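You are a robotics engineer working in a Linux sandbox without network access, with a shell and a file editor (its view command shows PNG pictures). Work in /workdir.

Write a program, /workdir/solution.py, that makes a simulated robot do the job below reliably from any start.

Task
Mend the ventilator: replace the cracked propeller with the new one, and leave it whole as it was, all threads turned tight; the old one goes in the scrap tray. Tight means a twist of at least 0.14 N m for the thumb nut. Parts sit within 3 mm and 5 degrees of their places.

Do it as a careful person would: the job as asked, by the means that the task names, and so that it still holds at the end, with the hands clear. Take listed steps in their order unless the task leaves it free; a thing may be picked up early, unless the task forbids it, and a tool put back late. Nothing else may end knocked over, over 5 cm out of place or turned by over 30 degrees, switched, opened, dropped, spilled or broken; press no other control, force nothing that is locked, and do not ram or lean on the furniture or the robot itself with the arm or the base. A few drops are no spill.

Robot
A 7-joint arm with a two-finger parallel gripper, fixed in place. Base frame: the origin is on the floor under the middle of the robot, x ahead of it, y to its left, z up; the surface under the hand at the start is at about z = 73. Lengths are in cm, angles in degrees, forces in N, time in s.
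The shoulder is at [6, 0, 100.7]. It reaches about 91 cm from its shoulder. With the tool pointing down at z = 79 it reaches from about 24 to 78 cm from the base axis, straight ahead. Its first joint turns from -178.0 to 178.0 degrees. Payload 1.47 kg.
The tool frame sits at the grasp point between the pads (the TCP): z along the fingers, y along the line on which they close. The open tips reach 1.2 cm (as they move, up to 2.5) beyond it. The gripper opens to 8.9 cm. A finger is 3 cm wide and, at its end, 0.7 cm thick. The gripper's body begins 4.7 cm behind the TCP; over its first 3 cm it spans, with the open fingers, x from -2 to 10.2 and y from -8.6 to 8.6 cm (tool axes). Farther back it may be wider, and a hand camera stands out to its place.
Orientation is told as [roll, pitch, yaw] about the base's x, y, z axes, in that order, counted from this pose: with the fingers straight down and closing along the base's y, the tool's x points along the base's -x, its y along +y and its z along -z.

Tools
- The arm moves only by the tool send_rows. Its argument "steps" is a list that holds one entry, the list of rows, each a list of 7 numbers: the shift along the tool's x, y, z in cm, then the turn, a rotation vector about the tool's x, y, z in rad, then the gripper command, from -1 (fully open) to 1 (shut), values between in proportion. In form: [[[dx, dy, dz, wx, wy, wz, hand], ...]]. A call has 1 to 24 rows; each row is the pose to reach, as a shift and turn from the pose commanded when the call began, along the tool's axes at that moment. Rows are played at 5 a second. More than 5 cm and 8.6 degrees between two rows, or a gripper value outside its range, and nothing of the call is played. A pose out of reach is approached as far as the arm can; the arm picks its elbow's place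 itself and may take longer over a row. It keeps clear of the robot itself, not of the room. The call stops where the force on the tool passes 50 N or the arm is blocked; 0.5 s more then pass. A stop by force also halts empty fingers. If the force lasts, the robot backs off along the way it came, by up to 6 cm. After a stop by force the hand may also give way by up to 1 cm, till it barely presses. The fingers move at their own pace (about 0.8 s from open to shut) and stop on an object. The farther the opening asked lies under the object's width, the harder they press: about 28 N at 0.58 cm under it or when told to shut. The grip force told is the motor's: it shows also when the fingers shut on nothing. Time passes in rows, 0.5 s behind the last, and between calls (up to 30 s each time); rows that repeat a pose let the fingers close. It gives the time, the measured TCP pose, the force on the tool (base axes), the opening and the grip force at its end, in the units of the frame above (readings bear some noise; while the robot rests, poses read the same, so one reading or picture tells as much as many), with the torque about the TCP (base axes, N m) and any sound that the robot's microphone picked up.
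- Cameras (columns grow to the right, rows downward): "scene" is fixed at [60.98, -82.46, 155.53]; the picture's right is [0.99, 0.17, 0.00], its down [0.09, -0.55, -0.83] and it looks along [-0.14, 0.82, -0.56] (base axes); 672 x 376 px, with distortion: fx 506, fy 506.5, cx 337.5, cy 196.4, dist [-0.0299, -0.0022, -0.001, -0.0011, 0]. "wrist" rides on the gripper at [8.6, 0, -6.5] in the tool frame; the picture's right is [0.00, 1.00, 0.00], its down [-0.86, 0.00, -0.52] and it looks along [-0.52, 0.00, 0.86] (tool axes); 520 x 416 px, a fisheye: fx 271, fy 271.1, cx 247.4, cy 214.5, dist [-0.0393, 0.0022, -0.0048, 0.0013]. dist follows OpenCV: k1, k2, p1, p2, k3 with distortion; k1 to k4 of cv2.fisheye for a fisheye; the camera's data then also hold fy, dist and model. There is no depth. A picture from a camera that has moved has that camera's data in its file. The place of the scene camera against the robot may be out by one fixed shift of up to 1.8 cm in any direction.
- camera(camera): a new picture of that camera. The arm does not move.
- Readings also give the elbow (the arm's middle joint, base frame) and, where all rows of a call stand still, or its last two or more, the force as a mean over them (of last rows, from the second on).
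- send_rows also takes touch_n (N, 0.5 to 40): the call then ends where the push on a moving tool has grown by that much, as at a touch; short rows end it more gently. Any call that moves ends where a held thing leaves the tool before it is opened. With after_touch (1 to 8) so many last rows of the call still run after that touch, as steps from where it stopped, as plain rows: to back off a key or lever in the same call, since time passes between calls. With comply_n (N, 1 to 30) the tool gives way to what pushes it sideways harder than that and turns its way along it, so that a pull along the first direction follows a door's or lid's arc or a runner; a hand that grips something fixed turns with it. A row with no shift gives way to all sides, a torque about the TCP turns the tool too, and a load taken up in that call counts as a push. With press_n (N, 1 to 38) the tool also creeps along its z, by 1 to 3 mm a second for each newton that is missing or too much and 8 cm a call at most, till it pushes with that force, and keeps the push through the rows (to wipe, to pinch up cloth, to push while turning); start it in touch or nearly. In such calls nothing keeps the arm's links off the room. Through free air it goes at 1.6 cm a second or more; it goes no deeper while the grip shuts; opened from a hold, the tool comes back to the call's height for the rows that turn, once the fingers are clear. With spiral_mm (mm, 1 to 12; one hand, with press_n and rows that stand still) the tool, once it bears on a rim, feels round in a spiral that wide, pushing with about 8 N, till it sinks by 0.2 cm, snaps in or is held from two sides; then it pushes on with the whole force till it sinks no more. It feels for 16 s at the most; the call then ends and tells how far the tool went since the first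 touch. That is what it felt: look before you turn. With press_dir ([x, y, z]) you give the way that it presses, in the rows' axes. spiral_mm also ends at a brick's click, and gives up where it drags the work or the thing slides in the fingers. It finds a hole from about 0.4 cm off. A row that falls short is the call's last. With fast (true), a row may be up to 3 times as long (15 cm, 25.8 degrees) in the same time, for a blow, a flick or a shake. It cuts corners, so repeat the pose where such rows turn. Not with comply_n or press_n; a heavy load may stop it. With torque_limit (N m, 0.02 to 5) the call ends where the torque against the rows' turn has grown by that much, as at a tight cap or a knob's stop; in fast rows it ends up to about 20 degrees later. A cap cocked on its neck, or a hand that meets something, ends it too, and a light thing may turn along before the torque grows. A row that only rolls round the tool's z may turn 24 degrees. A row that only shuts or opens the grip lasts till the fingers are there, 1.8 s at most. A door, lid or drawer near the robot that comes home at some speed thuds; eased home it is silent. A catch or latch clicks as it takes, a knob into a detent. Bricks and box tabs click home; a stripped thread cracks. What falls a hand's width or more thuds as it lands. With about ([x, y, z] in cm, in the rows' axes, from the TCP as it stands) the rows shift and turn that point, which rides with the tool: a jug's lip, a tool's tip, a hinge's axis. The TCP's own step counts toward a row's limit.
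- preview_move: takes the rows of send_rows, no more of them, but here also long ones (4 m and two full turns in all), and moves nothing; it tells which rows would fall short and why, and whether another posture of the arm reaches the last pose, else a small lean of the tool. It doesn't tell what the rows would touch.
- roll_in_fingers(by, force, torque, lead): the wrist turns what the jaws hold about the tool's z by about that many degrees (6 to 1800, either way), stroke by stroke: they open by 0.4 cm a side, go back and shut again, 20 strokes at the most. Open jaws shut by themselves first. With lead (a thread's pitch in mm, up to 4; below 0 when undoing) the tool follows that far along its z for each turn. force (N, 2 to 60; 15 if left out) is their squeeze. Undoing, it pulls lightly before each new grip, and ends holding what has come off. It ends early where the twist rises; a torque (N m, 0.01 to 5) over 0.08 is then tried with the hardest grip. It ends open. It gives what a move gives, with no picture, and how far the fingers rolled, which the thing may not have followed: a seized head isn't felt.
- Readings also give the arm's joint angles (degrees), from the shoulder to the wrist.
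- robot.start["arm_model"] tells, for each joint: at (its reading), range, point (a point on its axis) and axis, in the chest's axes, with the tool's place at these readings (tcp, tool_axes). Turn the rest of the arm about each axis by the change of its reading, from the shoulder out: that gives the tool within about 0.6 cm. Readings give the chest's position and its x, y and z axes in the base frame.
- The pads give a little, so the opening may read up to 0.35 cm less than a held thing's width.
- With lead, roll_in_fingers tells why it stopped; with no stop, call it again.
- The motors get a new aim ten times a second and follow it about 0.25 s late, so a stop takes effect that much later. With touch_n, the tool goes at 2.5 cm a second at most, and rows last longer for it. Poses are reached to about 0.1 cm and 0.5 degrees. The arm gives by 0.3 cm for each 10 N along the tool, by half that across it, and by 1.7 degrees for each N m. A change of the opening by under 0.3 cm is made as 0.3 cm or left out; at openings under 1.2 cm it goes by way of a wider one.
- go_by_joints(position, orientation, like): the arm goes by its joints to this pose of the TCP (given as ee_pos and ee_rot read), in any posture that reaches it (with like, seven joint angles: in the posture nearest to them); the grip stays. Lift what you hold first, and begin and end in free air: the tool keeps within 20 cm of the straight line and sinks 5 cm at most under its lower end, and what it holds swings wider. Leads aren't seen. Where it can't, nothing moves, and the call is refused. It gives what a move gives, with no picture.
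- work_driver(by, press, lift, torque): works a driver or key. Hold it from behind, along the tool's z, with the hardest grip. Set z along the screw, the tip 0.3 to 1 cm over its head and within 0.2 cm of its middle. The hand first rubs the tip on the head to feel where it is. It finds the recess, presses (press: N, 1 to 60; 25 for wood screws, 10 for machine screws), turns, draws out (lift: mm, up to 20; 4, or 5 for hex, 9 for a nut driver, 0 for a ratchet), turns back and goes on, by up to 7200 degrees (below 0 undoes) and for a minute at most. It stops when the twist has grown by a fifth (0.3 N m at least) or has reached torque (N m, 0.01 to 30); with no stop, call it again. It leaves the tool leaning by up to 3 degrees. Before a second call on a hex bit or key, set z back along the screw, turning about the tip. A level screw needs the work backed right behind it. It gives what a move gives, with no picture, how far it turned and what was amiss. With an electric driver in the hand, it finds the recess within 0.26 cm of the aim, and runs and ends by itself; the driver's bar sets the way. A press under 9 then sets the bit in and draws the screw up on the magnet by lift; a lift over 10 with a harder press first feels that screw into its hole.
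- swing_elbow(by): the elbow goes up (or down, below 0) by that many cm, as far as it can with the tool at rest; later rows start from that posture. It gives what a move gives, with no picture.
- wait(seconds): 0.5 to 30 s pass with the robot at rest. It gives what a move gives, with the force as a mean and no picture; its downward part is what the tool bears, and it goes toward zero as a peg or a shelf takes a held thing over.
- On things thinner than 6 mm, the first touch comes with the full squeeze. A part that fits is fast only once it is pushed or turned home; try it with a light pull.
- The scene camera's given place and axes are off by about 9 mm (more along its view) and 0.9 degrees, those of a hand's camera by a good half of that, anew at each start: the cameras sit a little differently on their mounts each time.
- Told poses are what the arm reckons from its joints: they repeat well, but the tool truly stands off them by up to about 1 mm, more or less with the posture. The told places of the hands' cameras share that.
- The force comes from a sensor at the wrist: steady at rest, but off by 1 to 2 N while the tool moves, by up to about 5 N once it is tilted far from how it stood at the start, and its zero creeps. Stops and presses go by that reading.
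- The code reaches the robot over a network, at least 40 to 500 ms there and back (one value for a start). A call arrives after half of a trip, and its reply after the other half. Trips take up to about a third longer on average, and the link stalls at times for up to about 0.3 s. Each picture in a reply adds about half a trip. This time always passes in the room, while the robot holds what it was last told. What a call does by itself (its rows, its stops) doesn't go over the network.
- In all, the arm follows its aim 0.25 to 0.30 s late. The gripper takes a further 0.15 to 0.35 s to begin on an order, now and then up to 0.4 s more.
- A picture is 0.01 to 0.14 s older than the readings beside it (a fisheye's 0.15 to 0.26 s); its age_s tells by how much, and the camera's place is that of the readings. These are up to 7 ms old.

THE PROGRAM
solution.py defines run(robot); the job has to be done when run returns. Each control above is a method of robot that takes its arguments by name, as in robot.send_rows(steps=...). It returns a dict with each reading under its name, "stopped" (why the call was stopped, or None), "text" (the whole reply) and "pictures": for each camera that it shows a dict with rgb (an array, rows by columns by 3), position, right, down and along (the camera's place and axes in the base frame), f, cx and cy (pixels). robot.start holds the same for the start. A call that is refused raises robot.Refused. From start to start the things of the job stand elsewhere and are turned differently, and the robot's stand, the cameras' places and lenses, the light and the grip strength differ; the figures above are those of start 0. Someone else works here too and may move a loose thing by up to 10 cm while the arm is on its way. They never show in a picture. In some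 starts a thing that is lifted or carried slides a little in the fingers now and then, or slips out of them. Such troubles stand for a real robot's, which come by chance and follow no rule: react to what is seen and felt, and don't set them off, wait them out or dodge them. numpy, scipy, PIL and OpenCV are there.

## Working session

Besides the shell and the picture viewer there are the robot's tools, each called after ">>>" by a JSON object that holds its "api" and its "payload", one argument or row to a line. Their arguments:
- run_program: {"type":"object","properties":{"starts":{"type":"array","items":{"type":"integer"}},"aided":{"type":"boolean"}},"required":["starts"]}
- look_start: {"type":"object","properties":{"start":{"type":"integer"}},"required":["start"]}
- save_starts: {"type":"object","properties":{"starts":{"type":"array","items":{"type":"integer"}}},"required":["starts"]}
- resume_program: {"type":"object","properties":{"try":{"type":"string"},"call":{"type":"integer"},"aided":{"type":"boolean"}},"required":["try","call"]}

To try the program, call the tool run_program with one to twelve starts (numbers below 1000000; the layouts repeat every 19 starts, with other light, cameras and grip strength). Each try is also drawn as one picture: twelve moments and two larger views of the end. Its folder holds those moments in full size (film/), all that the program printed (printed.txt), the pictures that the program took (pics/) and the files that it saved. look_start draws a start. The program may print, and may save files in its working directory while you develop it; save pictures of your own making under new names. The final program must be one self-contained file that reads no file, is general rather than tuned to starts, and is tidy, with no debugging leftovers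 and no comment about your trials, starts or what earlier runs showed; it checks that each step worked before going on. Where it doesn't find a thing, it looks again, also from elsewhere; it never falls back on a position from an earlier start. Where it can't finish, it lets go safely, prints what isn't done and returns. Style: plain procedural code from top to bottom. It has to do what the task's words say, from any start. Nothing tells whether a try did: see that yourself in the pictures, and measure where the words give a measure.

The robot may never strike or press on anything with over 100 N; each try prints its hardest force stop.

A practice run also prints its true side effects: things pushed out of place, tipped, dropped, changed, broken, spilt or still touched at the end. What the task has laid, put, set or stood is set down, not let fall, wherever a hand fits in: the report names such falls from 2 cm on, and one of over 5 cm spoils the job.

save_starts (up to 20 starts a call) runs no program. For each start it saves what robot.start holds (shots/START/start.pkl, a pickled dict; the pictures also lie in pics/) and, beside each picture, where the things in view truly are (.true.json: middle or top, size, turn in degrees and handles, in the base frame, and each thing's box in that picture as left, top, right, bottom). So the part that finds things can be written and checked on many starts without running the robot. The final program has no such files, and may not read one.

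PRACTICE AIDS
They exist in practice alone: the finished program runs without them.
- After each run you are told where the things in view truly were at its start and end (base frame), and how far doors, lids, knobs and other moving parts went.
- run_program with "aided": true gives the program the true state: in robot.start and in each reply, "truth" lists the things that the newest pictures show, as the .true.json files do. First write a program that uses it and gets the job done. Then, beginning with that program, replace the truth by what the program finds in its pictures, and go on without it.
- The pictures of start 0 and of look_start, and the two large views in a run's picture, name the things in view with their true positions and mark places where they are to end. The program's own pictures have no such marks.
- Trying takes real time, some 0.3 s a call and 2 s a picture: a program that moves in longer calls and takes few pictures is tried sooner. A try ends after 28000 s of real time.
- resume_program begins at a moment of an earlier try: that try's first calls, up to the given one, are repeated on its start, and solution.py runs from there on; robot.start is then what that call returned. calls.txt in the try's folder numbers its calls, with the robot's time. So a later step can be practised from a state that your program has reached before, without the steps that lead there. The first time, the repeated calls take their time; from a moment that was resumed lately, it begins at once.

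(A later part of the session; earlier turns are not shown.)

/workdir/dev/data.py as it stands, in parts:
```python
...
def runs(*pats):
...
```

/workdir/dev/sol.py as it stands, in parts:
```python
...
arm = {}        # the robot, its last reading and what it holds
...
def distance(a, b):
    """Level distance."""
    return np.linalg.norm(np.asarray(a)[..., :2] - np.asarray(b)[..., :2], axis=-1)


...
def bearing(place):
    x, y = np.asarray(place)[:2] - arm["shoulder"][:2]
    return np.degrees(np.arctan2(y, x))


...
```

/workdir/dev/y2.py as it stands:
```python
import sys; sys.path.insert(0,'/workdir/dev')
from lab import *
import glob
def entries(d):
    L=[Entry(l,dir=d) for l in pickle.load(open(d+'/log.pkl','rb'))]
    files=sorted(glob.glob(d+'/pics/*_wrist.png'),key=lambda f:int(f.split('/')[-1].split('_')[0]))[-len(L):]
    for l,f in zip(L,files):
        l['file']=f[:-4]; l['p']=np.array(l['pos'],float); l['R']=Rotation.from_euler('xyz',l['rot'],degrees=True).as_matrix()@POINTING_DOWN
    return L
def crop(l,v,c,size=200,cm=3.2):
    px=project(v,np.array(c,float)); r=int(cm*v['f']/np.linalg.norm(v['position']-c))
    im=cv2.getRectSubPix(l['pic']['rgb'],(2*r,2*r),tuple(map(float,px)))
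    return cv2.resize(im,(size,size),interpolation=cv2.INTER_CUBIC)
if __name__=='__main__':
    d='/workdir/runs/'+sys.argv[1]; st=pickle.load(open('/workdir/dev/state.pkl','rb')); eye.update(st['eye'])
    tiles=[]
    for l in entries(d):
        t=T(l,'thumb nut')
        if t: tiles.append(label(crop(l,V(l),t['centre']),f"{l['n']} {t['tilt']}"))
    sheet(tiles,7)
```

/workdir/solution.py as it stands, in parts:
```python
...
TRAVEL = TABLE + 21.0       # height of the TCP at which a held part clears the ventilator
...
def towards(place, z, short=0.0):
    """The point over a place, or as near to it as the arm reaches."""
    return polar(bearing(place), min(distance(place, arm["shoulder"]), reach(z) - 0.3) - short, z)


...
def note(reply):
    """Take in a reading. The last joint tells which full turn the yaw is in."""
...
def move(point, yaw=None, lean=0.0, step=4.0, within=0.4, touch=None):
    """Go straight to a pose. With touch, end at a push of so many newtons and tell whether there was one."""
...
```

```bash
cd /workdir; ls dev runs | head -150; cat dev/build.sh; cat dev/hook.py 2>/dev/null | head -80; cat dev/y13.py; cat dev/ed.py; python3 dev/y13.py 034
```

```text
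dev:
a1.py
base.py
build.sh
data.py
drv1.py
drv2.py
e1.py
e2.py
e3.py
e4.py
e5.py
e6.py
e7.py
e8.py
e9.py
ed.py
ev.py
geo.py
hook.py
lab.py
m14.pkl
maps.py
mcache.pkl
mont.py
mounts.pkl
pr.sh
sol.py
state.pkl
t1.py
t2.py
t3.py
t4.py
t5.py
t6.py
t7.py
t8.py
t9.py
tr.sh
u1.py
u2.py
u3.py
u4.py
u5.py
vis.py
w1.py
w2.py
w3.py
w4.py
w5.py
w6.py
w7.py
x1.py
y1.py
y10.py
y11.py
y12.py
y13.py
y2.py
y3.py
y4.py
y5.py
y6.py
y7.py
y8.py
y9.py

runs:
002_start0
003_start0
004_start0
005_start0
006_start0
007_start0
008_start0
009_start0
010_start0
011_start0
012_start0
012_start1
012_start2
012_start3
012_start4
012_start5
012_start6
012_start7
012_start8
012_start9
013_start10
013_start11
013_start12
013_start13
013_start14
013_start15
013_start16
013_start17
013_start18
014_start1
014_start10
014_start12
014_start16
014_start17
014_start3
014_start5
014_start7
015_start0
015_start3
016_start20
016_start21
016_start23
016_start24
016_start25
016_start26
016_start27
016_start28
016_start29
016_start31
016_start35
016_start36
017_start24
017_start30
017_start32
017_start33
017_start34
017_start37
017_start38
017_start39
017_start40
017_start41
017_start42
017_start43
018_start37
019_start37
020_start37
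021_start37
022_start37
023_start44
023_start45
023_start46
023_start47
023_start48
023_start49
023_start50
023_start51
023_start52
023_start53
023_start54
023_start55
024_start56
024_start57
cd /workdir; cat src/1_head.py src/2_vision.py src/3_motion.py src/4_job.py > dev/sol.py
cp dev/sol.py solution.py; [ "$1" = hook ] && cat dev/hook.py >> solution.py; python3 -m pyflakes dev/sol.py 2>/dev/null; python3 -c "import ast;ast.parse(open('/workdir/solution.py').read())"; wc -l solution.py


# ---- development hook ----
import pickle as _pickle, inspect as _inspect
_real_run = run
class _Spy:
    def __init__(self, robot):
        self._r = robot; self.start = robot.start; self.Refused = robot.Refused; self.log = []; self.n = 0
        self.f = open("trace.txt", "w"); self.last = robot.start; self.truth = robot.start.get("truth")
    def __getattr__(self, name):
        def call(**kw):
            self.n += 1
            if self.n > 900: raise SystemExit('call budget')
            where = "/".join(f.function for f in _inspect.stack(0)[1:8][::-1] if f.function not in ("run", "<module>", "call", "send") and "solution" in f.filename)
            try: r = getattr(self._r, name)(**kw)
            except self._r.Refused as e:
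                self.f.write(f"{self.n} {where} {name} REFUSED {e}\n"); self.f.flush(); raise
            if "ee_pos" in r:
                self.last = r
                a = {k: v for k, v in kw.items() if k != "steps"}
                if "steps" in kw: a["n"] = len(kw["steps"][0]); a["d"] = np.round(kw["steps"][0][-1][:3], 2).tolist()
                extra = [l for l in r["text"].split("\n") if not l.startswith(("time", "ee_", "contact_f", "ft_t", "finger_g", "grip_f", "joint", "elbow", "chest", "mean f"))]
                self.f.write(f"{self.n} t{r['time']} {where} {name if name != 'send_rows' else ''} {a} -> {r['ee_pos']} {r['ee_rot']} F{r.get('mean force', r['contact_force'])} T{r['ft_torque']} g{r['finger_gap']} e{r['elbow'][2]:.0f} j7={r['joint angles'][6]} {' | '.join(extra)[:200]}\n")
            elif name == "camera":
                self.truth = r.get("truth")
                self.log.append(dict(n=self.n, tag=where, pos=self.last["ee_pos"], rot=self.last["ee_rot"], gap=self.last["finger_gap"], truth=self.truth, joints=self.last["joint angles"]))
                t = "; ".join(f"{t['name'].split()[0]} {t.get('centre')} {t['yaw']} {t.get('tilt')}" for t in (self.truth or []) if t["name"] != "scrap")
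                self.f.write(f"{self.n} {where} CAM {t}\n")
                _pickle.dump(self.log, open("log.pkl", "wb"))
            self.f.flush()
            return r
        return call
def _dumping(f):
    def step():
        state = dict(n=arm["robot"].n, arm={k: v for k, v in arm.items() if k not in ("robot", "reply")}, eye=eye, where=where, heading=heading, table_map=table_map)
        _pickle.dump(state, open(f"state_{f.__name__}.pkl", "wb"))
        arm["robot"].f.write(f"# {f.__name__} after call {arm['robot'].n}\n")
        return f()
    return step
for _n in ("remove_guard", "remove_nut", "scrap_cracked_propeller", "put_new_propeller_on", "put_nut_on", "put_guard_on"):
    globals()[_n] = _dumping(globals()[_n])
def _restore(robot, path):
    state = _pickle.load(open(path, "rb"))
    for k in ("arm", "eye", "where", "heading", "table_map"):
        globals()[k].clear(); globals()[k].update(state[k])
    arm["robot"] = robot; robot.last = robot.start; note(robot.start)
def run(robot):
    spy = _Spy(robot)
    try: globals().get("_test", _real_run)(spy)
    finally: spy.f.close()
from y2 import *
for k,L in runs(*sys.argv[1:]).items():
    d=np.array([l['joints'][0]-bearing(l['pos']) for l in L])
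    print(k,'max',np.round(d[np.abs(d).argmax()]),'|',' '.join(f'{x:.0f}' for x in d[:16]),'...',' '.join(f'{x:.0f}' for x in d[16::4]))
H, Vn, M, J = ('/workdir/src/' + f for f in ('1_head.py', '2_vision.py', '3_motion.py', '4_job.py'))
def sub(path, a, b):
    s = open(path).read(); assert s.count(a) == 1, (path, a, s.count(a)); open(path, 'w').write(s.replace(a, b))
def between(path, a, b, text):
    s = open(path).read(); i = s.index(a); j = s.index(b, i) if b else len(s); open(path, 'w').write(s[:i] + text + s[j:])
034_start62 max 70.0 | 3 5 5 4 16 28 37 36 70 48 39 35 23 12 18 14 ... 14 -11 -41 -13 -11 -31 -2 -19 -11
034_start63 max 63.0 | -1 2 1 3 14 24 33 31 63 43 35 28 16 18 22 22 ... 22 -19 -24 -12 -18 -37 -5 -10 -21
034_start64 max 114.0 | 2 6 6 6 17 27 42 45 46 68 78 88 110 113 114 112 ... 112
034_start65 max 58.0 | 1 2 2 4 14 23 30 27 58 40 32 23 12 12 17 16 ... 16 -17 -37 -22 -16 -39 -4 -10 -16
034_start66 max 62.0 | 0 2 2 1 14 24 32 32 62 43 36 25 17 17 21 21 ... 21 -29 -38 -21 -29 -47 -8 -15 -17
034_start67 max 80.0 | 1 4 3 3 16 29 39 40 80 56 48 42 28 32 32 35 ... 35 -25 -45 -11 -21 -7 -14 -6 -28
034_start68 max 49.0 | 1 1 1 1 9 16 22 18 49 32 23 13 6 6 12 12 ... 12 -20 -17 -12 -28 -35 -8 -11 -20
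034_start69 max 131.0 | 1 5 5 4 17 30 43 47 66 92 91 98 121 112 113 111 ... 111 59 38 43 64 68 63 113 129 113
034_start70 max 83.0 | 0 2 3 2 16 29 40 41 83 57 50 45 30 31 36 34 ... 34 -31 -23 -27 -32 -36 -39 -12 -10 -27
034_start71 max -71.0 | 5 6 5 5 16 28 37 36 71 50 40 35 23 24 29 30 ... 30 -58 -42 -26 -50 -59 -42 -5 -27
034_start72 max 114.0 | 0 4 4 3 16 26 42 46 47 69 78 88 112 114 114 114 ... 114 45 27 44 44 41 73 22 -28 -29 -17
034_start73 max 112.0 | -0 2 2 1 13 23 38 40 41 61 72 84 109 109 112 109 ... 109 31 13 35 16 26 15 -1 -25
```

```bash
cd /workdir; cat dev/y11.py; cat dev/y12.py; cat dev/y2.py; cat dev/ev.py; cat dev/tr.sh; cat dev/drv2.py
```

```text
from y2 import *
def sights_of(L, white):
    out=[]
    for l in L:
        if l['tag'].endswith('calibrate/look'):
            g=top_of(l,'new propeller'); g[2]=TABLE+3.2
            v=view_of(l['pic'],np.zeros(6),white); b=find_blue_blades(v,g,4); bore=find_bore(v,b[0] if b else g)
            if bore is not None: out.append((v['picture'],project(v,bore)))
    return out[-10:],g
def free_fit(v,t):
    best=None
    for s in (-0.25,0,0.25):
        f=lambda q: edge_support(v,[(r+q[2],d,a,b) for r,d,a,b in HOUSING],at(q,RIM)[None],UP[None])[0]
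        q=climb(f,np.array([t[0],t[1],s]))
        if best is None or f(q)>best[0]: best=(f(q),q)
    return best[1]-[t[0],t[1],0]
if __name__=='__main__':
  for k,L in runs('023','024','034').items():
    m,white,miss,n=setup(k,L); S,g=sights_of(L,white)
    E=[];F=[]
    for l in L:
        if 'locate_housing' in l['tag'] and l['truth'] and T(l,'ventilator'):
            t=top_of(l,'housing'); v=V(l); p=find_round(v,HOUSING,t,3,0.42)
            if p is not None: E.append((p-t)@l['R'][:,:2]); q=free_fit(v,t); F.append([*(at(q,0)@l['R'][:,:2]),q[2]])
    E=np.array(E);F=np.array(F)
    print(k,f'miss {miss:.2f}','err tool x,y',np.round(np.median(E,0),2),'max',np.round(np.abs(E).max(),2),'| free',np.round(np.median(F,0),2),'sd',np.round(F.std(0),2))
    if k.endswith('72'):
        R=[project(camera_of(p,m),g)-px for p,px in S]; print(np.round(np.array(R),2).tolist()); print({q:S[0][0][q] for q in ('f','fy','cx','cy','dist')})
from y11 import *
def fit(sights,bore,loss='linear'):
    def misses(q):
        point = at(q[6:], bore[2])
        seen = [(project(camera_of(picture, q[:6]), point) - pixel) / 0.25 for picture, pixel in sights]
        return np.concatenate(seen + [q[:3] / 0.4, q[3:6] / 0.006])
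    return least_squares(misses, np.append(np.zeros(6), bore[:2]), x_scale=[1, 1, 1, 0.02, 0.02, 0.02, 1, 1],loss=loss)
if __name__=='__main__':
  R=runs('023','024','034'); A=[]
  for k,L in R.items():
    m,white,miss,n=setup(k,L); S,g=sights_of(L,white); f=fit(S,g); r=(f.fun[:-6]*0.25).reshape(-1,2)
    if len(r)==10: A.append(r)
    if miss>0.5:
        print(k,np.round(f.x[:3],2),np.round(np.degrees(f.x[3:6]),2),np.round(f.x[6:]-g[:2],2),' '.join(f'({a:.1f},{b:.1f})' for a,b in r))
        if k.endswith('72'):
            for l in L:
                if l['tag'].endswith('calibrate/look'): print('   ',l['n'],l['pos'],l['rot'],l['joints'],l['pic'].get('age_s'))
  A=np.array(A); print(np.round(A.mean(0),2).tolist()); print(np.round(A.std(0),2).tolist())
  C=np.linalg.inv(f.jac.T@f.jac); print(np.round(np.sqrt(np.diag(C)),3))
import sys; sys.path.insert(0,'/workdir/dev')
from lab import *
import glob
def entries(d):
    L=[Entry(l,dir=d) for l in pickle.load(open(d+'/log.pkl','rb'))]
    files=sorted(glob.glob(d+'/pics/*_wrist.png'),key=lambda f:int(f.split('/')[-1].split('_')[0]))[-len(L):]
    for l,f in zip(L,files):
        l['file']=f[:-4]; l['p']=np.array(l['pos'],float); l['R']=Rotation.from_euler('xyz',l['rot'],degrees=True).as_matrix()@POINTING_DOWN
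    return L
def crop(l,v,c,size=200,cm=3.2):
    px=project(v,np.array(c,float)); r=int(cm*v['f']/np.linalg.norm(v['position']-c))
    im=cv2.getRectSubPix(l['pic']['rgb'],(2*r,2*r),tuple(map(float,px)))
    return cv2.resize(im,(size,size),interpolation=cv2.INTER_CUBIC)
if __name__=='__main__':
    d='/workdir/runs/'+sys.argv[1]; st=pickle.load(open('/workdir/dev/state.pkl','rb')); eye.update(st['eye'])
    tiles=[]
    for l in entries(d):
        t=T(l,'thumb nut')
        if t: tiles.append(label(crop(l,V(l),t['centre']),f"{l['n']} {t['tilt']}"))
    sheet(tiles,7)
import sys, glob, re
for pat in sys.argv[1:]:
    for d in sorted(glob.glob(f'/workdir/runs/{pat}_start*'), key=lambda d: int(d.split('start')[1])):
        L = open(d + '/trace.txt').read().split('\n'); ev = []
        for l in L:
            w = l.split()
            if 'left the tool' in l or 'thud' in l: ev.append(f"SLIP@{w[0]} {w[2].split('/')[0]}..{'/'.join(w[2].split('/')[-3:])} {re.search(r'-> (.*?])', l).group(1)}")
            if 'spiral_mm' in l: ev.append('spiral:' + ('nut' if 'nut' in w[2] else 'prop'))
            if 'lift_off' in l: ev.append('liftoff@' + w[0])
            if 'crack' in l.split('j7=')[-1] and 'j7=' in l: ev.append('CRACK')
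        n = lambda s: sum(s in l for l in L)
        tw = [float(re.search(r'T\[.*?, .*?, (.*?)\]', l).group(1)) for l in L if re.search(r'screw_on  \{', l)]
        rolled = sum(float(x) for l in L if 'screw_on' in l for x in re.findall(r'fingers rolled: ([-0-9.]+)', l))
        print(d.split('/')[-1], 'cal', n('calibrate/look CAM'), 'appr', n('approach/look CAM'), 'lineup', n('line_up/look CAM'), 'rolled', rolled, 'tw', len(tw), tw[-1:], 'snap', n('snap'), ev)
#!/bin/sh
# usage: tr.sh run from to [width]
awk -v a=$2 -v b=$3 '$1>=a && $1<=b' /workdir/runs/$1/trace.txt | sed -e 's/put_new_propeller_on\///; s/put_nut_on\///; s/handle\///; s/put_guard_on\///; s/remove_guard\///; s/remove_nut\///; s/scrap_cracked_propeller\///; s/the force on the tool changed.*/TOUCH/; s/ventilator None[^;]*;//' | cut -c1-${4:-220}

def _nut():
    look()
    return [(t["centre"], t["tilt"]) for t in arm["robot"].truth if t["name"] == "thumb nut"]
def _test(robot):
    import glob
    tcp = np.array(robot.start["ee_pos"])
    best = min(glob.glob("/workdir/runs/024_start*/state_put_nut_on.pkl"), key=lambda f: np.linalg.norm(_pickle.load(open(f, "rb"))["arm"]["p"] - tcp))
    _restore(robot, best)
    rng = np.random.default_rng(int(tcp[0] * 100) + SEED)
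    handle("nut", lambda: True)
    for k in range(4):
        spot = free_spot("nut", [], 30)
        way = spot - where["housing"][:2]
        spot = where["housing"][:2] + way / np.linalg.norm(way) * rng.uniform(15, 24)
        yaw, lean = bearing(spot) - rng.uniform(140, 220), 65
        if k % 2 == 0:
            spot = free_spot("nut", [], 65); yaw = bearing(spot) - rng.uniform(140, 220)
            travel(spot, yaw); move(at(spot, TABLE + 8), yaw, lean); move(at(spot, TABLE + 2.9), yaw, lean, touch=3)
        else:
            yaw = clear_yaw("nut", at(spot, TABLE)); travel(spot, yaw); move(at(spot, TABLE + 8), yaw, touch=5)
        where["nut"] = at(arm["p"], TABLE); let_go("nut")
        print("dropped at", np.round(spot, 1), "lies", _nut(), "housing", np.round(where["housing"], 1), "call", robot.n)
        try:
            handle("nut", lambda: True)
        except Trouble as e:
            print("trouble", e, robot.n); return
        print("held", _nut(), "call", robot.n)
    print(fit_nut())
SEED = 0
```

```bash
cd /workdir/dev; cat > y14.py <<'E'
from y2 import *
for k,L in runs('034').items():
    if k.split('start')[1] in sys.argv[1:]:
        print(k)
        for l in L[:22]: print('  ',l['n'],l['tag'][-28:],np.round(l['pos'],0),round(bearing(l['pos'])),round(float(distance(l['pos'],arm['shoulder']))),l['rot'][2],l['joints'])
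E
python3 y14.py 64 72 68; sh tr.sh 034_start64 1 60 200
```

```text
034_start64
   5 prepare/survey/look [ 48.  14. 112.] 18 44 -1.5 [20.3, -6.6, -2.0, 99.0, -0.2, 87.5, -160.2]
   8 calibrate/locate/search/look [55.  7. 94.] 9 50 -11.2 [14.8, 6.8, -6.4, 113.5, 1.0, 59.8, -160.9]
   11 prepare/calibrate/look [55.  7. 94.] 8 50 -11.7 [14.6, 7.2, -6.6, 112.8, 1.1, 60.1, -160.8]
   14 prepare/calibrate/look [55.  7. 84.] 8 50 -11.7 [13.9, 15.2, -5.6, 120.2, 1.5, 44.6, -161.0]
   17 prepare/calibrate/look [55.  7. 84.] 8 50 -101.7 [25.6, 16.2, -17.9, 119.7, 7.0, 45.2, -74.9]
   20 prepare/calibrate/look [55.  7. 84.] 8 50 168.4 [35.5, 17.1, -28.3, 120.0, 11.6, 45.2, 11.6]
   23 prepare/calibrate/look [55.  7. 84.] 8 50 78.2 [49.9, 20.9, -43.8, 119.4, 19.8, 47.0, 96.1]
   26 prepare/calibrate/look [55.  7. 94.] 8 50 78.2 [53.7, 10.2, -47.9, 113.0, 8.7, 60.5, 103.6]
   29 prepare/calibrate/look [43.  5. 94.] 8 37 78.4 [54.1, -23.9, -42.2, 138.8, -18.4, 60.6, 125.3]
   32 prepare/calibrate/look [45.  6. 94.] 8 40 168.3 [76.8, -26.7, -62.2, 132.7, -26.7, 63.3, 41.8]
   35 prepare/calibrate/look [43.  5. 94.] 8 37 -101.4 [86.1, -49.8, -64.4, 135.8, -44.8, 76.3, -32.8]
   38 prepare/calibrate/look [43.  5. 94.] 8 37 -11.7 [96.2, -67.3, -65.0, 134.2, -56.8, 90.6, -112.6]
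   41 prepare/locate/search/look [55.  7. 94.] 8 50 -11.7 [118.7, -62.3, -80.6, 108.0, -60.9, 89.7, -119.3]
   44 prepare/locate/search/look [46. 32. 94.] 39 52 -11.7 [151.5, -55.6, -86.5, 104.3, -55.8, 84.9, -93.0]
   48 /approach/locate/search/look [46. 33. 94.] 39 52 -49.8 [152.9, -50.1, -90.7, 103.9, -50.9, 80.4, -57.1]
   69 h/locate_housing/search/look [46. 32. 94.] 39 52 -49.8 [150.7, -48.4, -90.7, 105.6, -49.6, 79.5, -58.1]
   71 /approach/locate/search/look [46. 32. 94.] 39 52 -49.8 [150.7, -48.4, -90.7, 105.6, -49.6, 79.5, -58.1]
   93 ller/locate_tray/search/look [27. 46. 94.] 65 51 -45.2 [175.5, -41.8, -92.8, 108.4, -44.1, 74.8, -38.6]
034_start68
   5 prepare/survey/look [ 43.  24. 112.] 34 44 13.9 [34.7, -6.5, -0.8, 98.9, -0.1, 87.7, -160.0]
   8 calibrate/locate/search/look [68. 28. 94.] 24 68 4.5 [25.8, 47.2, -2.8, 52.5, 1.9, 79.9, -160.9]
   11 prepare/calibrate/look [68. 28. 94.] 24 68 4.0 [25.1, 50.2, -2.6, 47.2, 2.3, 82.7, -160.9]
   14 prepare/calibrate/look [69. 28. 84.] 24 69 4.0 [25.1, 53.8, -1.7, 57.2, 1.3, 69.3, -160.4]
   17 prepare/calibrate/look [69. 28. 84.] 24 69 -86.1 [32.8, 54.5, -16.7, 57.7, 14.7, 69.4, -76.2]
   20 prepare/calibrate/look [69. 28. 84.] 24 69 -176.0 [39.7, 57.6, -30.9, 56.4, 27.2, 72.3, 8.9]
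   23 prepare/calibrate/look [69. 28. 84.] 24 69 94.4 [45.7, 60.6, -43.9, 57.1, 38.5, 74.5, 94.3]
   26 prepare/calibrate/look [68. 28. 94.] 24 68 93.9 [41.7, 56.2, -43.8, 46.0, 35.3, 87.4, 97.8]
   29 prepare/calibrate/look [57. 23. 94.] 24 56 93.9 [72.6, 30.0, -59.8, 97.5, 27.7, 68.8, 91.9]
   32 prepare/calibrate/look [59. 24. 94.] 24 59 -175.6 [55.9, 28.7, -40.1, 90.0, 19.2, 68.3, 7.7]
   35 prepare/calibrate/look [57. 23. 94.] 24 56 -85.9 [46.7, 19.4, -26.2, 98.7, 9.6, 64.1, -76.5]
   38 prepare/calibrate/look [57. 23. 94.] 24 56 3.9 [36.6, 18.1, -14.4, 98.8, 4.9, 63.7, -163.1]
   41 prepare/locate/search/look [69. 28. 94.] 24 68 3.9 [29.7, 50.9, -12.8, 46.7, 10.0, 83.2, -163.5]
   44 prepare/locate/search/look [44. 49. 94.] 52 62 3.9 [58.4, 31.8, -8.8, 78.1, 4.9, 70.6, -134.7]
   48 /approach/locate/search/look [45. 49. 94.] 52 63 -40.0 [63.8, 33.8, -16.8, 76.0, 9.9, 71.7, -93.4]
   69 h/locate_housing/search/look [44. 49. 94.] 52 62 -40.4 [64.2, 32.7, -17.0, 78.1, 9.4, 70.6, -93.0]
   71 /approach/locate/search/look [44. 49. 94.] 52 62 -40.4 [64.2, 32.7, -17.0, 78.1, 9.4, 70.6, -93.0]
   95 ller/locate_tray/search/look [23. 66. 94.] 76 68 -25.0 [59.8, 54.1, 37.2, 47.2, -29.5, 85.6, -68.7]
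   98 r/locate_housing/search/look [45. 50. 94.] 52 63 -25.1 [26.0, 38.2, 38.8, 75.7, -23.9, 74.1, -89.8]
   100 scrap_cracked_propeller/look [45. 50. 94.] 52 63 -25.1 [26.0, 38.2, 38.8, 75.7, -23.9, 74.1, -89.8]
   104 h/locate_housing/search/look [44. 50. 94.] 52 63 -80.4 [32.2, 35.8, 29.0, 75.8, -17.3, 72.8, -37.9]
   106 /approach/locate/search/look [44. 50. 94.] 52 63 -80.4 [32.2, 35.8, 29.0, 75.8, -17.3, 72.8, -37.9]
034_start72
   5 prepare/survey/look [ 47.  17. 112.] 23 44 2.8 [22.6, -6.6, -0.1, 99.0, 0.0, 87.6, -160.2]
   8 calibrate/locate/search/look [55. 12. 94.] 14 50 -6.4 [17.6, 7.1, -4.1, 113.1, 0.7, 59.6, -160.4]
   11 prepare/calibrate/look [55. 12. 94.] 13 51 -6.9 [17.3, 8.5, -4.3, 111.1, 0.8, 60.2, -160.4]
   14 prepare/calibrate/look [55. 12. 84.] 13 51 -6.9 [16.3, 16.7, -3.3, 118.1, 1.5, 45.4, -161.0]
   17 prepare/calibrate/look [56. 12. 84.] 13 51 -96.7 [29.0, 17.5, -16.7, 117.7, 6.9, 45.8, -75.0]
   20 prepare/calibrate/look [55. 12. 84.] 13 51 173.2 [39.6, 18.8, -27.6, 117.8, 11.5, 46.2, 12.0]
   23 prepare/calibrate/look [55. 12. 84.] 13 51 83.1 [54.9, 22.6, -44.3, 117.5, 21.2, 47.7, 95.1]
   26 prepare/calibrate/look [55. 12. 94.] 13 51 83.1 [58.7, 12.5, -48.8, 111.1, 10.7, 60.8, 102.3]
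   29 prepare/calibrate/look [43.  9. 94.] 13 38 83.4 [60.1, -21.8, -43.5, 137.0, -17.2, 60.4, 124.0]
   32 prepare/calibrate/look [46.  9. 94.] 13 41 173.1 [81.8, -23.2, -63.2, 131.2, -23.4, 62.2, 39.0]
   35 prepare/calibrate/look [43.  9. 94.] 13 38 -96.7 [91.0, -46.9, -65.4, 134.8, -43.4, 74.3, -34.4]
   38 prepare/calibrate/look [43.  9. 94.] 13 38 -7.0 [100.9, -64.4, -66.1, 133.2, -55.9, 88.0, -113.9]
   41 prepare/locate/search/look [55. 12. 94.] 13 51 -6.9 [125.1, -59.3, -83.3, 106.0, -58.8, 87.7, -120.8]
   44 prepare/locate/search/look [44. 36. 94.] 44 52 -6.7 [158.0, -53.7, -88.7, 102.8, -54.0, 83.6, -94.3]
   48 /approach/locate/search/look [44. 36. 94.] 43 52 -45.1 [157.3, -47.3, -93.0, 103.7, -48.3, 78.6, -59.5]
   71 h/locate_housing/search/look [44. 36. 94.] 44 52 -45.1 [157.3, -46.9, -92.8, 103.9, -47.9, 78.2, -59.2]
   73 /approach/locate/search/look [44. 36. 94.] 44 52 -45.1 [157.3, -46.9, -92.8, 103.9, -47.9, 78.2, -59.2]
   96 ller/locate_tray/search/look [23. 48. 94.] 71 50 -40.0 [103.1, 9.5, -34.2, 111.7, 6.5, 60.5, -74.0]
   99 r/locate_housing/search/look [44. 36. 94.] 43 52 -39.9 [83.2, 14.7, -43.7, 107.6, 11.4, 62.0, -104.9]
   101 scrap_cracked_propeller/look [44. 36. 94.] 43 52 -39.9 [83.2, 14.7, -43.7, 107.6, 11.4, 62.0, -104.9]
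   105 h/locate_housing/search/look [44. 36. 94.] 44 52 -79.5 [88.5, 16.2, -49.0, 107.6, 13.5, 62.3, -66.2]
   107 /approach/locate/search/look [44. 36. 94.] 44 52 -79.5 [88.5, 16.2, -49.0, 107.6, 13.5, 62.3, -66.2]
1 t1.2 prepare/survey/unfold/move  {'n': 2, 'd': [0.0, 0.0, 0.0]} -> [19.57, 32.32, 113.25] [0.0, 0.0, 0.0] F[0.04, 0.04, -0.03] T[-0.01, 0.01, 0.0] g8.88 e130 j7=-112.9 
2 t3.9 prepare/survey/unfold go_by_joints {'position': [47.759664648391485, 13.851111371527269, 112.0], 'orientation': [0, 0, -1.6376613706311858], 'like': [18.362338629368814, -5, 0, 95, 0, 90, -160]
3 t5.9 prepare/survey/move  {'n': 2, 'd': [-0.12, -0.14, -0.04]} -> [47.85, 13.71, 112.1] [0.1, -0.1, -1.5] F[-0.2, -0.4, 0.3] T[0.05, -0.02, 0.0] g8.88 e130 j7=-160.2 
4 t7.1 prepare/survey/look wait {'seconds': 0.5} -> [47.85, 13.72, 112.1] [0.1, -0.1, -1.5] F[-0.19, -0.41, 0.26] T[0.07, -0.02, 0.0] g8.88 e130 j7=-160.2 
5 prepare/survey/look CAM ventilator [46.3, 33.2, 79.6] -46.0 0; new [55.4, 7.8, 74.6] -171.0 0; thumb [46.3, 33.2, 86.1] -46.0 0; wire [46.3, 33.2, 87.5] -46.0 0; cracked [46.3, 33.2, 83.4] -46.0 0
6 t9.5 prepare/calibrate/travel/move  {'n': 6, 'd': [-7.54, -5.95, 18.1]} -> [55.16, 7.45, 93.91] [0.1, 0.1, -11.2] F[0.2, -0.1, 0.6] T[0.01, 0.03, 0.0] g8.88 e129 j7=-160.9 
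7 t10.7 prepare/calibrate/locate/search/look wait {'seconds': 0.5} -> [55.15, 7.48, 93.93] [0.1, 0.1, -11.2] F[0.18, -0.06, 0.32] T[0.0, 0.02, 0.0] g8.88 e129 j7=-160.9 
8 prepare/calibrate/locate/search/look CAM ventilator [46.3, 33.2, 79.6] -46.0 0; new [55.4, 7.8, 74.6] -171.0 0; thumb [46.3, 33.2, 86.1] -46.0 0; wire [46.3, 33.2, 87.5] -46.0 0; cracked [46.3, 33.2
9 t12.3 prepare/calibrate/move  {'n': 2, 'd': [-0.3, -0.17, -0.07]} -> [55.48, 7.25, 94.02] [0.1, 0.1, -11.7] F[0.0, -0.1, -0.2] T[0.01, 0.0, 0.0] g8.88 e129 j7=-160.8 
10 t13.5 prepare/calibrate/look wait {'seconds': 0.5} -> [55.47, 7.27, 94.03] [0.1, 0.1, -11.7] F[-0.01, -0.15, -0.14] T[0.02, 0.0, 0.0] g8.88 e129 j7=-160.8 
11 prepare/calibrate/look CAM ventilator [46.3, 33.2, 79.6] -46.0 0; new [55.4, 7.8, 74.6] -171.0 0; thumb [46.3, 33.2, 86.1] -46.0 0; wire [46.3, 33.2, 87.5] -46.0 0; cracked [46.3, 33.2, 83.4] -46.0
12 t15.3 prepare/calibrate/move  {'n': 4, 'd': [0.03, -0.04, 10.03]} -> [55.38, 7.19, 83.94] [-0.4, -0.2, -11.7] F[0.1, -0.3, 0.1] T[0.04, 0.03, 0.0] g8.88 e128 j7=-161.0 
13 t16.6 prepare/calibrate/look wait {'seconds': 0.5} -> [55.38, 7.2, 83.98] [-0.4, -0.2, -11.7] F[0.12, -0.25, 0.13] T[0.03, 0.02, 0.0] g8.88 e128 j7=-161.0 
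14 prepare/calibrate/look CAM ventilator [46.3, 33.2, 79.6] -46.0 0; new [55.4, 7.8, 74.6] -171.0 0; thumb [46.3, 33.2, 86.1] -46.0 0; wire [46.3, 33.2, 87.5] -46.0 0; cracked [46.3, 33.2, 83.4] -46.0
15 t20.0 prepare/calibrate/move  {'n': 12, 'd': [-0.02, 0.06, -0.02]} -> [55.45, 7.3, 83.98] [-0.2, 0.0, -101.8] F[-0.1, -0.3, 0.0] T[0.05, -0.01, 0.0] g8.88 e127 j7=-74.9 
16 t21.2 prepare/calibrate/look wait {'seconds': 0.5} -> [55.45, 7.3, 83.98] [-0.2, 0.0, -101.7] F[-0.05, -0.28, 0.18] T[0.06, 0.0, 0.0] g8.88 e127 j7=-74.9 
17 prepare/calibrate/look CAM ventilator [46.3, 33.2, 79.6] -46.0 0; new [55.4, 7.8, 74.6] -171.0 0; thumb [46.3, 33.2, 86.1] -46.0 0; wire [46.3, 33.2, 87.5] -46.0 0; cracked [46.3, 33.2, 83.4] -46.0
18 t24.7 prepare/calibrate/move  {'n': 12, 'd': [-0.05, -0.02, -0.02]} -> [55.43, 7.26, 84.03] [-0.2, 0.1, 168.3] F[-0.2, -0.5, 0.2] T[0.08, -0.02, 0.0] g8.88 e127 j7=11.6 
19 t25.9 prepare/calibrate/look wait {'seconds': 0.5} -> [55.43, 7.27, 84.03] [-0.2, 0.1, 168.4] F[-0.09, -0.46, 0.21] T[0.07, -0.02, 0.0] g8.88 e127 j7=11.6 
20 prepare/calibrate/look CAM ventilator [46.3, 33.2, 79.6] -46.0 0; new [55.4, 7.8, 74.6] -171.0 0; thumb [46.3, 33.2, 86.1] -46.0 0; wire [46.3, 33.2, 87.5] -46.0 0; cracked [46.3, 33.2, 83.4] -46.0
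21 t29.4 prepare/calibrate/move  {'n': 12, 'd': [-0.01, 0.02, 0.03]} -> [55.42, 7.26, 83.98] [0.1, 0.0, 78.1] F[0.0, -0.3, 0.1] T[0.05, 0.01, 0.01] g8.88 e127 j7=96.1 
22 t30.6 prepare/calibrate/look wait {'seconds': 0.5} -> [55.42, 7.27, 83.98] [0.1, 0.0, 78.2] F[0.08, -0.27, 0.15] T[0.05, 0.02, 0.0] g8.88 e127 j7=96.1 
23 prepare/calibrate/look CAM ventilator [46.3, 33.2, 79.6] -46.0 0; new [55.4, 7.8, 74.6] -171.0 0; thumb [46.3, 33.2, 86.1] -46.0 0; wire [46.3, 33.2, 87.5] -46.0 0; cracked [46.3, 33.2, 83.4] -46.0
24 t32.5 prepare/calibrate/move  {'n': 4, 'd': [0.02, 0.02, -10.02]} -> [55.34, 7.2, 94.0] [0.1, 0.0, 78.2] F[0.2, -0.1, 0.1] T[0.03, 0.04, 0.01] g8.88 e129 j7=103.7 
25 t33.7 prepare/calibrate/look wait {'seconds': 0.5} -> [55.35, 7.21, 93.99] [0.1, 0.0, 78.2] F[0.16, -0.19, 0.15] T[0.03, 0.03, 0.0] g8.88 e129 j7=103.6 
26 prepare/calibrate/look CAM ventilator [46.3, 33.2, 79.6] -46.0 0; new [55.4, 7.8, 74.6] -171.0 0; thumb [46.3, 33.2, 86.1] -46.0 0; wire [46.3, 33.2, 87.5] -46.0 0; cracked [46.3, 33.2, 83.4] -46.0
27 t35.9 prepare/calibrate/move  {'n': 5, 'd': [4.42, 12.15, 0.01]} -> [42.64, 5.29, 93.99] [-0.2, 0.2, 78.5] F[0.5, -0.5, 0.5] T[0.04, 0.05, 0.01] g8.88 e129 j7=125.2 
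28 t37.1 prepare/calibrate/look wait {'seconds': 0.5} -> [42.6, 5.37, 94.0] [-0.2, 0.1, 78.4] F[0.01, 0.04, 0.19] T[0.02, 0.0, 0.01] g8.88 e129 j7=125.3 
29 prepare/calibrate/look CAM ventilator [46.3, 33.2, 79.6] -46.0 0; new [55.4, 7.8, 74.6] -171.0 0; thumb [46.3, 33.2, 86.1] -46.0 0; wire [46.3, 33.2, 87.5] -46.0 0; cracked [46.3, 33.2, 83.4] -46.0
30 t40.6 prepare/calibrate/move  {'n': 12, 'd': [-1.01, -2.78, 0.01]} -> [45.48, 5.81, 93.96] [0.3, 0.0, 168.4] F[-0.1, -0.2, 0.2] T[0.02, -0.01, 0.0] g8.88 e128 j7=41.7 
31 t41.8 prepare/calibrate/look wait {'seconds': 0.5} -> [45.47, 5.81, 93.96] [0.3, 0.0, 168.3] F[-0.05, -0.17, 0.35] T[0.02, 0.0, 0.01] g8.88 e128 j7=41.8 
32 prepare/calibrate/look CAM ventilator [46.3, 33.2, 79.6] -46.0 0; new [55.4, 7.8, 74.6] -171.0 0; thumb [46.3, 33.2, 86.1] -46.0 0; wire [46.3, 33.2, 87.5] -46.0 0; cracked [46.3, 33.2, 83.4] -46.0
33 t45.3 prepare/calibrate/move  {'n': 12, 'd': [-2.76, 1.03, -0.03]} -> [42.62, 5.39, 94.05] [-0.1, 0.3, -101.3] F[0.1, -0.2, 0.4] T[0.03, 0.02, 0.01] g8.88 e121 j7=-32.9 
34 t46.5 prepare/calibrate/look wait {'seconds': 0.5} -> [42.63, 5.39, 94.04] [-0.1, 0.3, -101.4] F[-0.04, -0.12, 0.39] T[0.02, -0.02, 0.0] g8.88 e121 j7=-32.8 
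35 prepare/calibrate/look CAM ventilator [46.3, 33.2, 79.6] -46.0 0; new [55.4, 7.8, 74.6] -171.0 0; thumb [46.3, 33.2, 86.1] -46.0 0; wire [46.3, 33.2, 87.5] -46.0 0; cracked [46.3, 33.2, 83.4] -46.0
36 t50.0 prepare/calibrate/move  {'n': 12, 'd': [-0.04, -0.07, 0.04]} -> [42.51, 5.32, 93.97] [0.0, 0.0, -11.6] F[0.2, -0.3, 0.3] T[0.05, 0.04, 0.0] g8.88 e114 j7=-112.7 
37 t51.2 prepare/calibrate/look wait {'seconds': 0.5} -> [42.51, 5.31, 93.97] [-0.1, 0.0, -11.7] F[0.2, -0.19, 0.32] T[0.05, 0.02, 0.0] g8.88 e114 j7=-112.6 
38 prepare/calibrate/look CAM ventilator [46.3, 33.2, 79.6] -46.0 0; new [55.4, 7.8, 74.6] -171.0 0; thumb [46.3, 33.2, 86.1] -46.0 0; wire [46.3, 33.2, 87.5] -46.0 0; cracked [46.3, 33.2, 83.4] -46.0
39 t53.1 prepare/locate/search/travel/move  {'n': 4, 'd': [-12.24, 4.52, -0.04]} -> [55.43, 7.23, 94.01] [-0.1, 0.0, -11.7] F[0.3, -0.3, 0.2] T[0.06, 0.04, 0.01] g8.88 e115 j7=-119.3 
40 t54.3 prepare/locate/search/look wait {'seconds': 0.5} -> [55.39, 7.23, 94.0] [-0.1, 0.0, -11.7] F[0.32, -0.31, 0.13] T[0.04, 0.05, 0.01] g8.88 e115 j7=-119.3 
41 prepare/locate/search/look CAM ventilator [46.3, 33.2, 79.6] -46.0 0; new [55.4, 7.8, 74.6] -171.0 0; thumb [46.3, 33.2, 86.1] -46.0 0; wire [46.3, 33.2, 87.5] -46.0 0; cracked [46.3, 33.2, 83.4] -
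42 t57.5 prepare/locate/search/travel/move  {'n': 7, 'd': [13.8, 22.6, -0.04]} -> [46.48, 32.24, 94.06] [-0.1, 0.0, -11.7] F[-0.1, -0.2, 0.0] T[0.03, -0.02, 0.0] g8.88 e118 j7=-93.0 
43 t58.7 prepare/locate/search/look wait {'seconds': 0.5} -> [46.48, 32.21, 94.08] [-0.1, 0.0, -11.7] F[-0.12, -0.24, 0.0] T[0.04, -0.02, 0.0] g8.88 e118 j7=-93.0 
44 prepare/locate/search/look CAM ventilator [46.3, 33.2, 79.6] -46.0 0; new [55.4, 7.8, 74.6] -171.0 0; thumb [46.3, 33.2, 86.1] -46.0 0; wire [46.3, 33.2, 87.5] -46.0 0; cracked [46.3, 33.2, 83.4] -
45 t60.7 take/approach/set_fingers/stay  {'n': 1, 'd': [0.0, 0.0, 0.0]} -> [46.48, 32.21, 94.08] [-0.1, 0.0, -11.8] F[-0.11, -0.26, 0.0] T[0.06, -0.01, -0.01] g6.47 e118 j7=-93.0 
46 t62.6 take/approach/travel/move  {'n': 6, 'd': [0.3, 0.94, 0.08]} -> [46.4, 33.14, 94.05] [0.1, 0.2, -49.9] F[0.2, -0.3, 0.1] T[0.05, 0.04, 0.0] g6.47 e120 j7=-57.0 
47 t63.8 take/approach/locate/search/look wait {'seconds': 0.5} -> [46.4, 33.14, 94.05] [0.1, 0.2, -49.8] F[0.25, -0.24, 0.17] T[0.04, 0.05, 0.0] g6.47 e119 j7=-57.1 
48 take/approach/locate/search/look CAM ventilator [46.3, 33.2, 79.6] -46.0 0; new [55.4, 7.8, 74.6] -171.0 0; thumb [46.3, 33.2, 86.1] -46.0 0; wire [46.3, 33.2, 87.5] -46.0 0; cracked [46.3, 33.2, 8
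49 t65.3 take/approach/travel/move  {'n': 2, 'd': [0.03, -0.04, 0.05]} -> [46.4, 33.17, 93.95] [0.1, 0.2, -49.8] F[0.1, -0.1, 0.0] T[0.03, 0.01, 0.0] g6.47 e119 j7=-57.0 
50 t66.7 step/take/approach/move  {'touch_n': 8, 'n': 3, 'd': [0.0, -0.06, 0.63]} -> [46.28, 33.15, 93.37] [-0.1, -0.2, -50.3] F[0.1, -0.2, 0.4] T[0.03, 0.02, 0.0] g6.47 e119 j7=-56.2 
51 t68.8 step/take/approach/move  {'touch_n': 3, 'n': 7, 'd': [-0.04, 0.05, 2.85]} -> [46.36, 33.13, 90.49] [-0.1, -0.2, -50.3] F[0.2, -0.3, 0.3] T[0.05, 0.03, 0.01] g6.47 e119 j7=-55.2 
52 t71.0 take/squeeze/set_fingers/stay  {'n': 1, 'd': [0.0, 0.0, 0.0]} -> [46.35, 33.1, 90.52] [-0.1, 0.2, -49.8] F[0.06, -0.46, 0.65] T[-0.07, 0.12, -0.03] g4.32 e118 j7=-55.9 
53 t72.0 step/take/pull_guard_off  {'n': 1, 'd': [0.0, 0.0, -0.15]} -> [46.35, 33.1, 90.52] [0.0, 0.2, -49.8] F[1.2, 1.2, -1.4] T[-0.29, 0.3, -0.04] g4.32 e118 j7=-55.9 
54 t72.9 step/take/pull_guard_off  {'n': 1, 'd': [0.0, 0.0, -0.15]} -> [46.35, 33.1, 90.52] [0.0, 0.2, -49.7] F[0.2, 0.1, -4.3] T[0.21, -0.13, 0.06] g4.32 e118 j7=-55.9 
55 t73.9 step/take/pull_guard_off  {'n': 1, 'd': [0.0, 0.0, -0.15]} -> [46.34, 33.1, 90.52] [0.0, 0.2, -49.7] F[1.4, 2.0, -8.9] T[0.02, 0.06, 0.02] g4.32 e119 j7=-55.9 
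56 t74.8 step/take/pull_guard_off  {'n': 1, 'd': [0.0, 0.0, -0.15]} -> [46.43, 33.11, 91.09] [0.1, 0.2, -49.8] F[0.2, -0.5, -0.9] T[0.06, 0.03, -0.01] g4.32 e119 j7=-56.0 heard: pop
57 t76.2 step/take/move  {'touch_n': 6, 'n': 3, 'd': [0.0, 0.0, -0.93]} -> [46.36, 33.12, 92.05] [-0.1, -0.3, -49.8] F[0.1, -0.2, -0.9] T[0.03, 0.01, 0.0] g4.32 e119 j7=-56.3 
58 t77.5 step/take/rise/move  {'n': 2, 'd': [-0.01, -0.0, -1.95]} -> [46.34, 33.13, 93.97] [0.1, 0.1, -49.8] F[-0.1, 0.0, -0.5] T[0.02, 0.0, 0.01] g4.32 e120 j7=-57.1 
59 t81.6 park/set_down/travel/move  {'n': 17, 'd': [-46.01, -10.38, -0.13]} -> [67.98, -8.82, 94.05] [0.0, -0.4, -70.1] F[0.1, -0.1, -0.6] T[0.02, 0.02, -0.01] g4.32 e115 j7=-90.5 
60 t83.4 step/park/set_down/move  {'n': 5, 'd': [0.14, 0.16, 11.33]} -> [68.07, -8.63, 82.67] [0.0, 0.1, -70.1] F[-0.2, -0.1, -0.8] T[0.03, -0.03, 0.0] g4.32 e111 j7=-86.9 
```

```bash
cd /workdir; cat > dev/drv3.py <<'E'

def _show(tag):
    r = arm["reply"]; print(tag, r["time"], np.round(arm["p"], 2), r["ee_rot"], round(bearing(arm["p"])), r["joint angles"], r["elbow"], r["stopped"])
def _test(robot):
    arm.update(robot=robot, hand=-1.0, holds=None, shoulder=np.array([6, 0, 100.7]))
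    note(robot.start); _show("start")
    def swing(by=30):
        try: r = note(robot.swing_elbow(by=by)); _show("swing"); print(r["text"].split("\n")[-3:])
        except robot.Refused as e: print("refused", e)
    swing(); swing()
    p = arm["p"].copy(); b = bearing(p)
    for turn, short in ((-290, 13), (-200, 10), (-110, 13), (-20, 13), (-20, 0), (-110, 0), (-200, 0), (-290, 0), (-20, 0)):
        move(towards(p, TRAVEL, short), b + turn); _show("moved"); swing()
E
sh dev/build.sh hook; cat dev/drv3.py >> solution.py
```

```text
1111 solution.py
```

>>> {"api": "resume_program", "payload": {
  "try": "034_start64",
  "call": 25
}}

```text
start 64: the program ran to its end; ended at 78 s after 21 calls; force stops 0; side effects: none; picture: runs/035_start64/film.png
truly, at the start (base frame, cm): ventilator middle [46.3, 33.2, 79.6], turned -46.0 degrees; new propeller middle [55.4, 7.8, 74.6], turned -171.0 degrees; thumb nut middle [46.3, 33.2, 86.1], turned -46.0 degrees; wire guard middle [46.3, 33.2, 87.5], turned -46.0 degrees; cracked propeller middle [46.3, 33.2, 83.4], turned -46.0 degrees; scrap top [25.7, 47.9, 73.4], turned -23.0 degrees; scrap tray middle [25.7, 47.9, 74.2], turned -23.0 degrees
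truly, at the end (base frame, cm): ventilator middle [46.3, 33.2, 79.6], turned -46.0 degrees; new propeller middle [55.4, 7.8, 74.6], turned -171.0 degrees; thumb nut middle [46.3, 33.2, 86.1], turned -46.0 degrees; wire guard middle [46.3, 33.2, 87.5], turned -46.0 degrees; cracked propeller middle [46.3, 33.2, 83.4], turned -46.0 degrees; scrap top [25.7, 47.9, 73.4], turned -23.0 degrees; seal ring middle [84.1, -2.1, 73.5], turned -135.0 degrees; strainer cap middle [91.9, 0.7, 74.0], turned -135.0 degrees; tea strainer middle [90.5, -8.5, 76.2], turned -135.0 degrees
.0], [0.0, 1.0, 0.0], [0.0, 0.0, 1.0]]']
moved 51.4 [42.5   5.27 94.04] [0.2, 0.1, -11.7] 8 [31.9, -19.2, -22.3, 139.4, -8.1, 58.6, -153.3] [2.78, -4.41, 130.01] None
swing 52.4 [42.5   5.27 94.03] [0.2, 0.1, -11.8] 8 [31.9, -19.2, -22.3, 139.5, -8.1, 58.6, -153.2] [2.78, -4.41, 130.01] None
['out of reach, approached as far as the arm can: row 1', 'chest position: [0.0, -0.01, 100.71]', 'chest axes: [[1.0, 0.0, 0.0], [0.0, 1.0, 0.0], [0.0, 0.0, 1.0]]']
moved 54.2 [55.38  7.33 93.98] [-0.1, 0.1, -11.5] 8 [32.1, 7.8, -24.7, 112.9, 3.7, 60.2, -162.8] [14.6, 2.79, 129.11] None
swing 55.2 [55.34  7.33 93.99] [-0.1, 0.1, -11.5] 8 [32.1, 7.7, -24.7, 113.0, 3.7, 60.1, -162.7] [14.51, 2.7, 129.1] None
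['out of reach, approached as far as the arm can: row 1', 'chest position: [0.0, -0.01, 100.71]', 'chest axes: [[1.0, 0.0, 0.0], [0.0, 1.0, 0.0], [0.0, 0.0, 1.0]]']
moved 58.4 [55.33  7.15 93.99] [-0.1, -0.1, -101.8] 8 [35.1, 7.9, -28.1, 113.0, 4.2, 60.2, -73.0] [14.5, 2.91, 129.11] None
swing 59.5 [55.33  7.15 93.99] [-0.1, -0.1, -101.7] 8 [35.1, 7.9, -28.0, 113.0, 4.2, 60.2, -73.1] [14.5, 2.91, 129.11] None
['out of reach, approached as far as the arm can: row 1', 'chest position: [0.0, -0.01, 100.71]', 'chest axes: [[1.0, 0.0, 0.0], [0.0, 1.0, 0.0], [0.0, 0.0, 1.0]]']
moved 62.6 [55.33  7.17 94.03] [0.2, 0.3, 168.1] 8 [44.5, 8.5, -37.8, 113.3, 5.7, 59.9, 16.0] [14.29, 3.61, 129.1] None
swing 63.7 [55.32  7.16 94.02] [0.2, 0.3, 168.2] 8 [44.5, 8.5, -37.8, 113.3, 5.7, 59.9, 15.9] [14.29, 3.61, 129.1] None
['out of reach, approached as far as the arm can: row 1', 'chest position: [0.0, -0.01, 100.71]', 'chest axes: [[1.0, 0.0, 0.0], [0.0, 1.0, 0.0], [0.0, 0.0, 1.0]]']
moved 66.8 [55.39  7.27 94.01] [0.1, 0.0, 78.6] 8 [49.1, 9.5, -42.9, 112.9, 7.4, 60.4, 104.3] [14.3, 4.21, 129.0] None
swing 67.9 [55.39  7.27 94.02] [0.1, 0.0, 78.7] 8 [49.1, 9.5, -42.8, 112.9, 7.4, 60.4, 104.2] [14.3, 4.21, 129.0] None
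['out of reach, approached as far as the arm can: row 1', 'chest position: [0.0, -0.01, 100.71]', 'chest axes: [[1.0, 0.0, 0.0], [0.0, 1.0, 0.0], [0.0, 0.0, 1.0]]']
moved 76.6 [55.32  7.2  93.94] [-0.1, 0.1, -11.4] 8 [27.4, 7.5, -19.9, 113.0, 2.9, 60.1, -162.4] [14.61, 2.38, 129.1] None
swing 77.7 [55.35  7.21 93.94] [-0.1, 0.1, -11.5] 8 [27.4, 7.5, -20.0, 113.0, 2.9, 60.1, -162.3] [14.61, 2.38, 129.1] None
['out of reach, approached as far as the arm can: row 1', 'chest position: [0.0, -0.01, 100.71]', 'chest axes: [[1.0, 0.0, 0.0], [0.0, 1.0, 0.0], [0.0, 0.0, 1.0]]']
```

```bash
cd /workdir; grep -v "^\[" runs/035_start64/printed.txt | cut -c1-170
```

```text
start 33.7 [55.35  7.2  93.99] [0.1, 0.0, 78.2] 8 [53.7, 10.2, -47.9, 113.0, 8.7, 60.5, 103.6] [14.32, 4.7, 128.9] None
swing 34.8 [55.35  7.2  93.99] [0.1, 0.0, 78.2] 8 [53.7, 10.2, -47.9, 113.0, 8.7, 60.5, 103.6] [14.32, 4.7, 128.9] None
swing 35.9 [55.35  7.2  93.99] [0.1, 0.0, 78.2] 8 [53.7, 10.2, -47.9, 113.0, 8.7, 60.5, 103.6] [14.32, 4.7, 128.9] None
moved 37.6 [42.52  5.31 94.03] [0.0, -0.1, 78.2] 8 [54.1, -24.2, -42.3, 138.9, -18.4, 60.7, 125.4] [3.9, -8.89, 129.01] None
swing 38.8 [42.54  5.32 93.95] [0.1, 0.0, 78.2] 8 [45.4, -21.4, -34.6, 139.2, -13.8, 59.5, 121.6] [3.39, -6.8, 129.6] None
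moved 42.0 [45.44  5.78 94.05] [0.2, 0.1, 168.7] 8 [63.4, -19.4, -51.3, 133.6, -17.6, 60.0, 34.1] [6.69, -7.78, 129.41] None
swing 43.2 [45.44  5.79 94.04] [0.2, 0.1, 168.6] 8 [54.7, -16.5, -43.6, 133.8, -13.5, 59.0, 30.8] [6.19, -5.91, 129.9] None
moved 46.3 [42.5   5.29 94.02] [0.2, 0.1, -101.8] 8 [65.9, -30.2, -52.2, 138.6, -26.4, 63.4, -48.0] [4.91, -12.58, 127.6] None
swing 48.0 [42.48  5.32 93.97] [0.2, 0.1, -101.9] 8 [19.1, -18.1, -10.3, 139.8, -3.7, 57.9, -66.8] [2.31, -2.32, 130.2] None
moved 51.4 [42.5   5.27 94.04] [0.2, 0.1, -11.7] 8 [31.9, -19.2, -22.3, 139.4, -8.1, 58.6, -153.3] [2.78, -4.41, 130.01] None
swing 52.4 [42.5   5.27 94.03] [0.2, 0.1, -11.8] 8 [31.9, -19.2, -22.3, 139.5, -8.1, 58.6, -153.2] [2.78, -4.41, 130.01] None
moved 54.2 [55.38  7.33 93.98] [-0.1, 0.1, -11.5] 8 [32.1, 7.8, -24.7, 112.9, 3.7, 60.2, -162.8] [14.6, 2.79, 129.11] None
swing 55.2 [55.34  7.33 93.99] [-0.1, 0.1, -11.5] 8 [32.1, 7.7, -24.7, 113.0, 3.7, 60.1, -162.7] [14.51, 2.7, 129.1] None
moved 58.4 [55.33  7.15 93.99] [-0.1, -0.1, -101.8] 8 [35.1, 7.9, -28.1, 113.0, 4.2, 60.2, -73.0] [14.5, 2.91, 129.11] None
swing 59.5 [55.33  7.15 93.99] [-0.1, -0.1, -101.7] 8 [35.1, 7.9, -28.0, 113.0, 4.2, 60.2, -73.1] [14.5, 2.91, 129.11] None
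moved 62.6 [55.33  7.17 94.03] [0.2, 0.3, 168.1] 8 [44.5, 8.5, -37.8, 113.3, 5.7, 59.9, 16.0] [14.29, 3.61, 129.1] None
swing 63.7 [55.32  7.16 94.02] [0.2, 0.3, 168.2] 8 [44.5, 8.5, -37.8, 113.3, 5.7, 59.9, 15.9] [14.29, 3.61, 129.1] None
moved 66.8 [55.39  7.27 94.01] [0.1, 0.0, 78.6] 8 [49.1, 9.5, -42.9, 112.9, 7.4, 60.4, 104.3] [14.3, 4.21, 129.0] None
swing 67.9 [55.39  7.27 94.02] [0.1, 0.0, 78.7] 8 [49.1, 9.5, -42.8, 112.9, 7.4, 60.4, 104.2] [14.3, 4.21, 129.0] None
moved 76.6 [55.32  7.2  93.94] [-0.1, 0.1, -11.4] 8 [27.4, 7.5, -19.9, 113.0, 2.9, 60.1, -162.4] [14.61, 2.38, 129.1] None
swing 77.7 [55.35  7.21 93.94] [-0.1, 0.1, -11.5] 8 [27.4, 7.5, -20.0, 113.0, 2.9, 60.1, -162.3] [14.61, 2.38, 129.1] None
```

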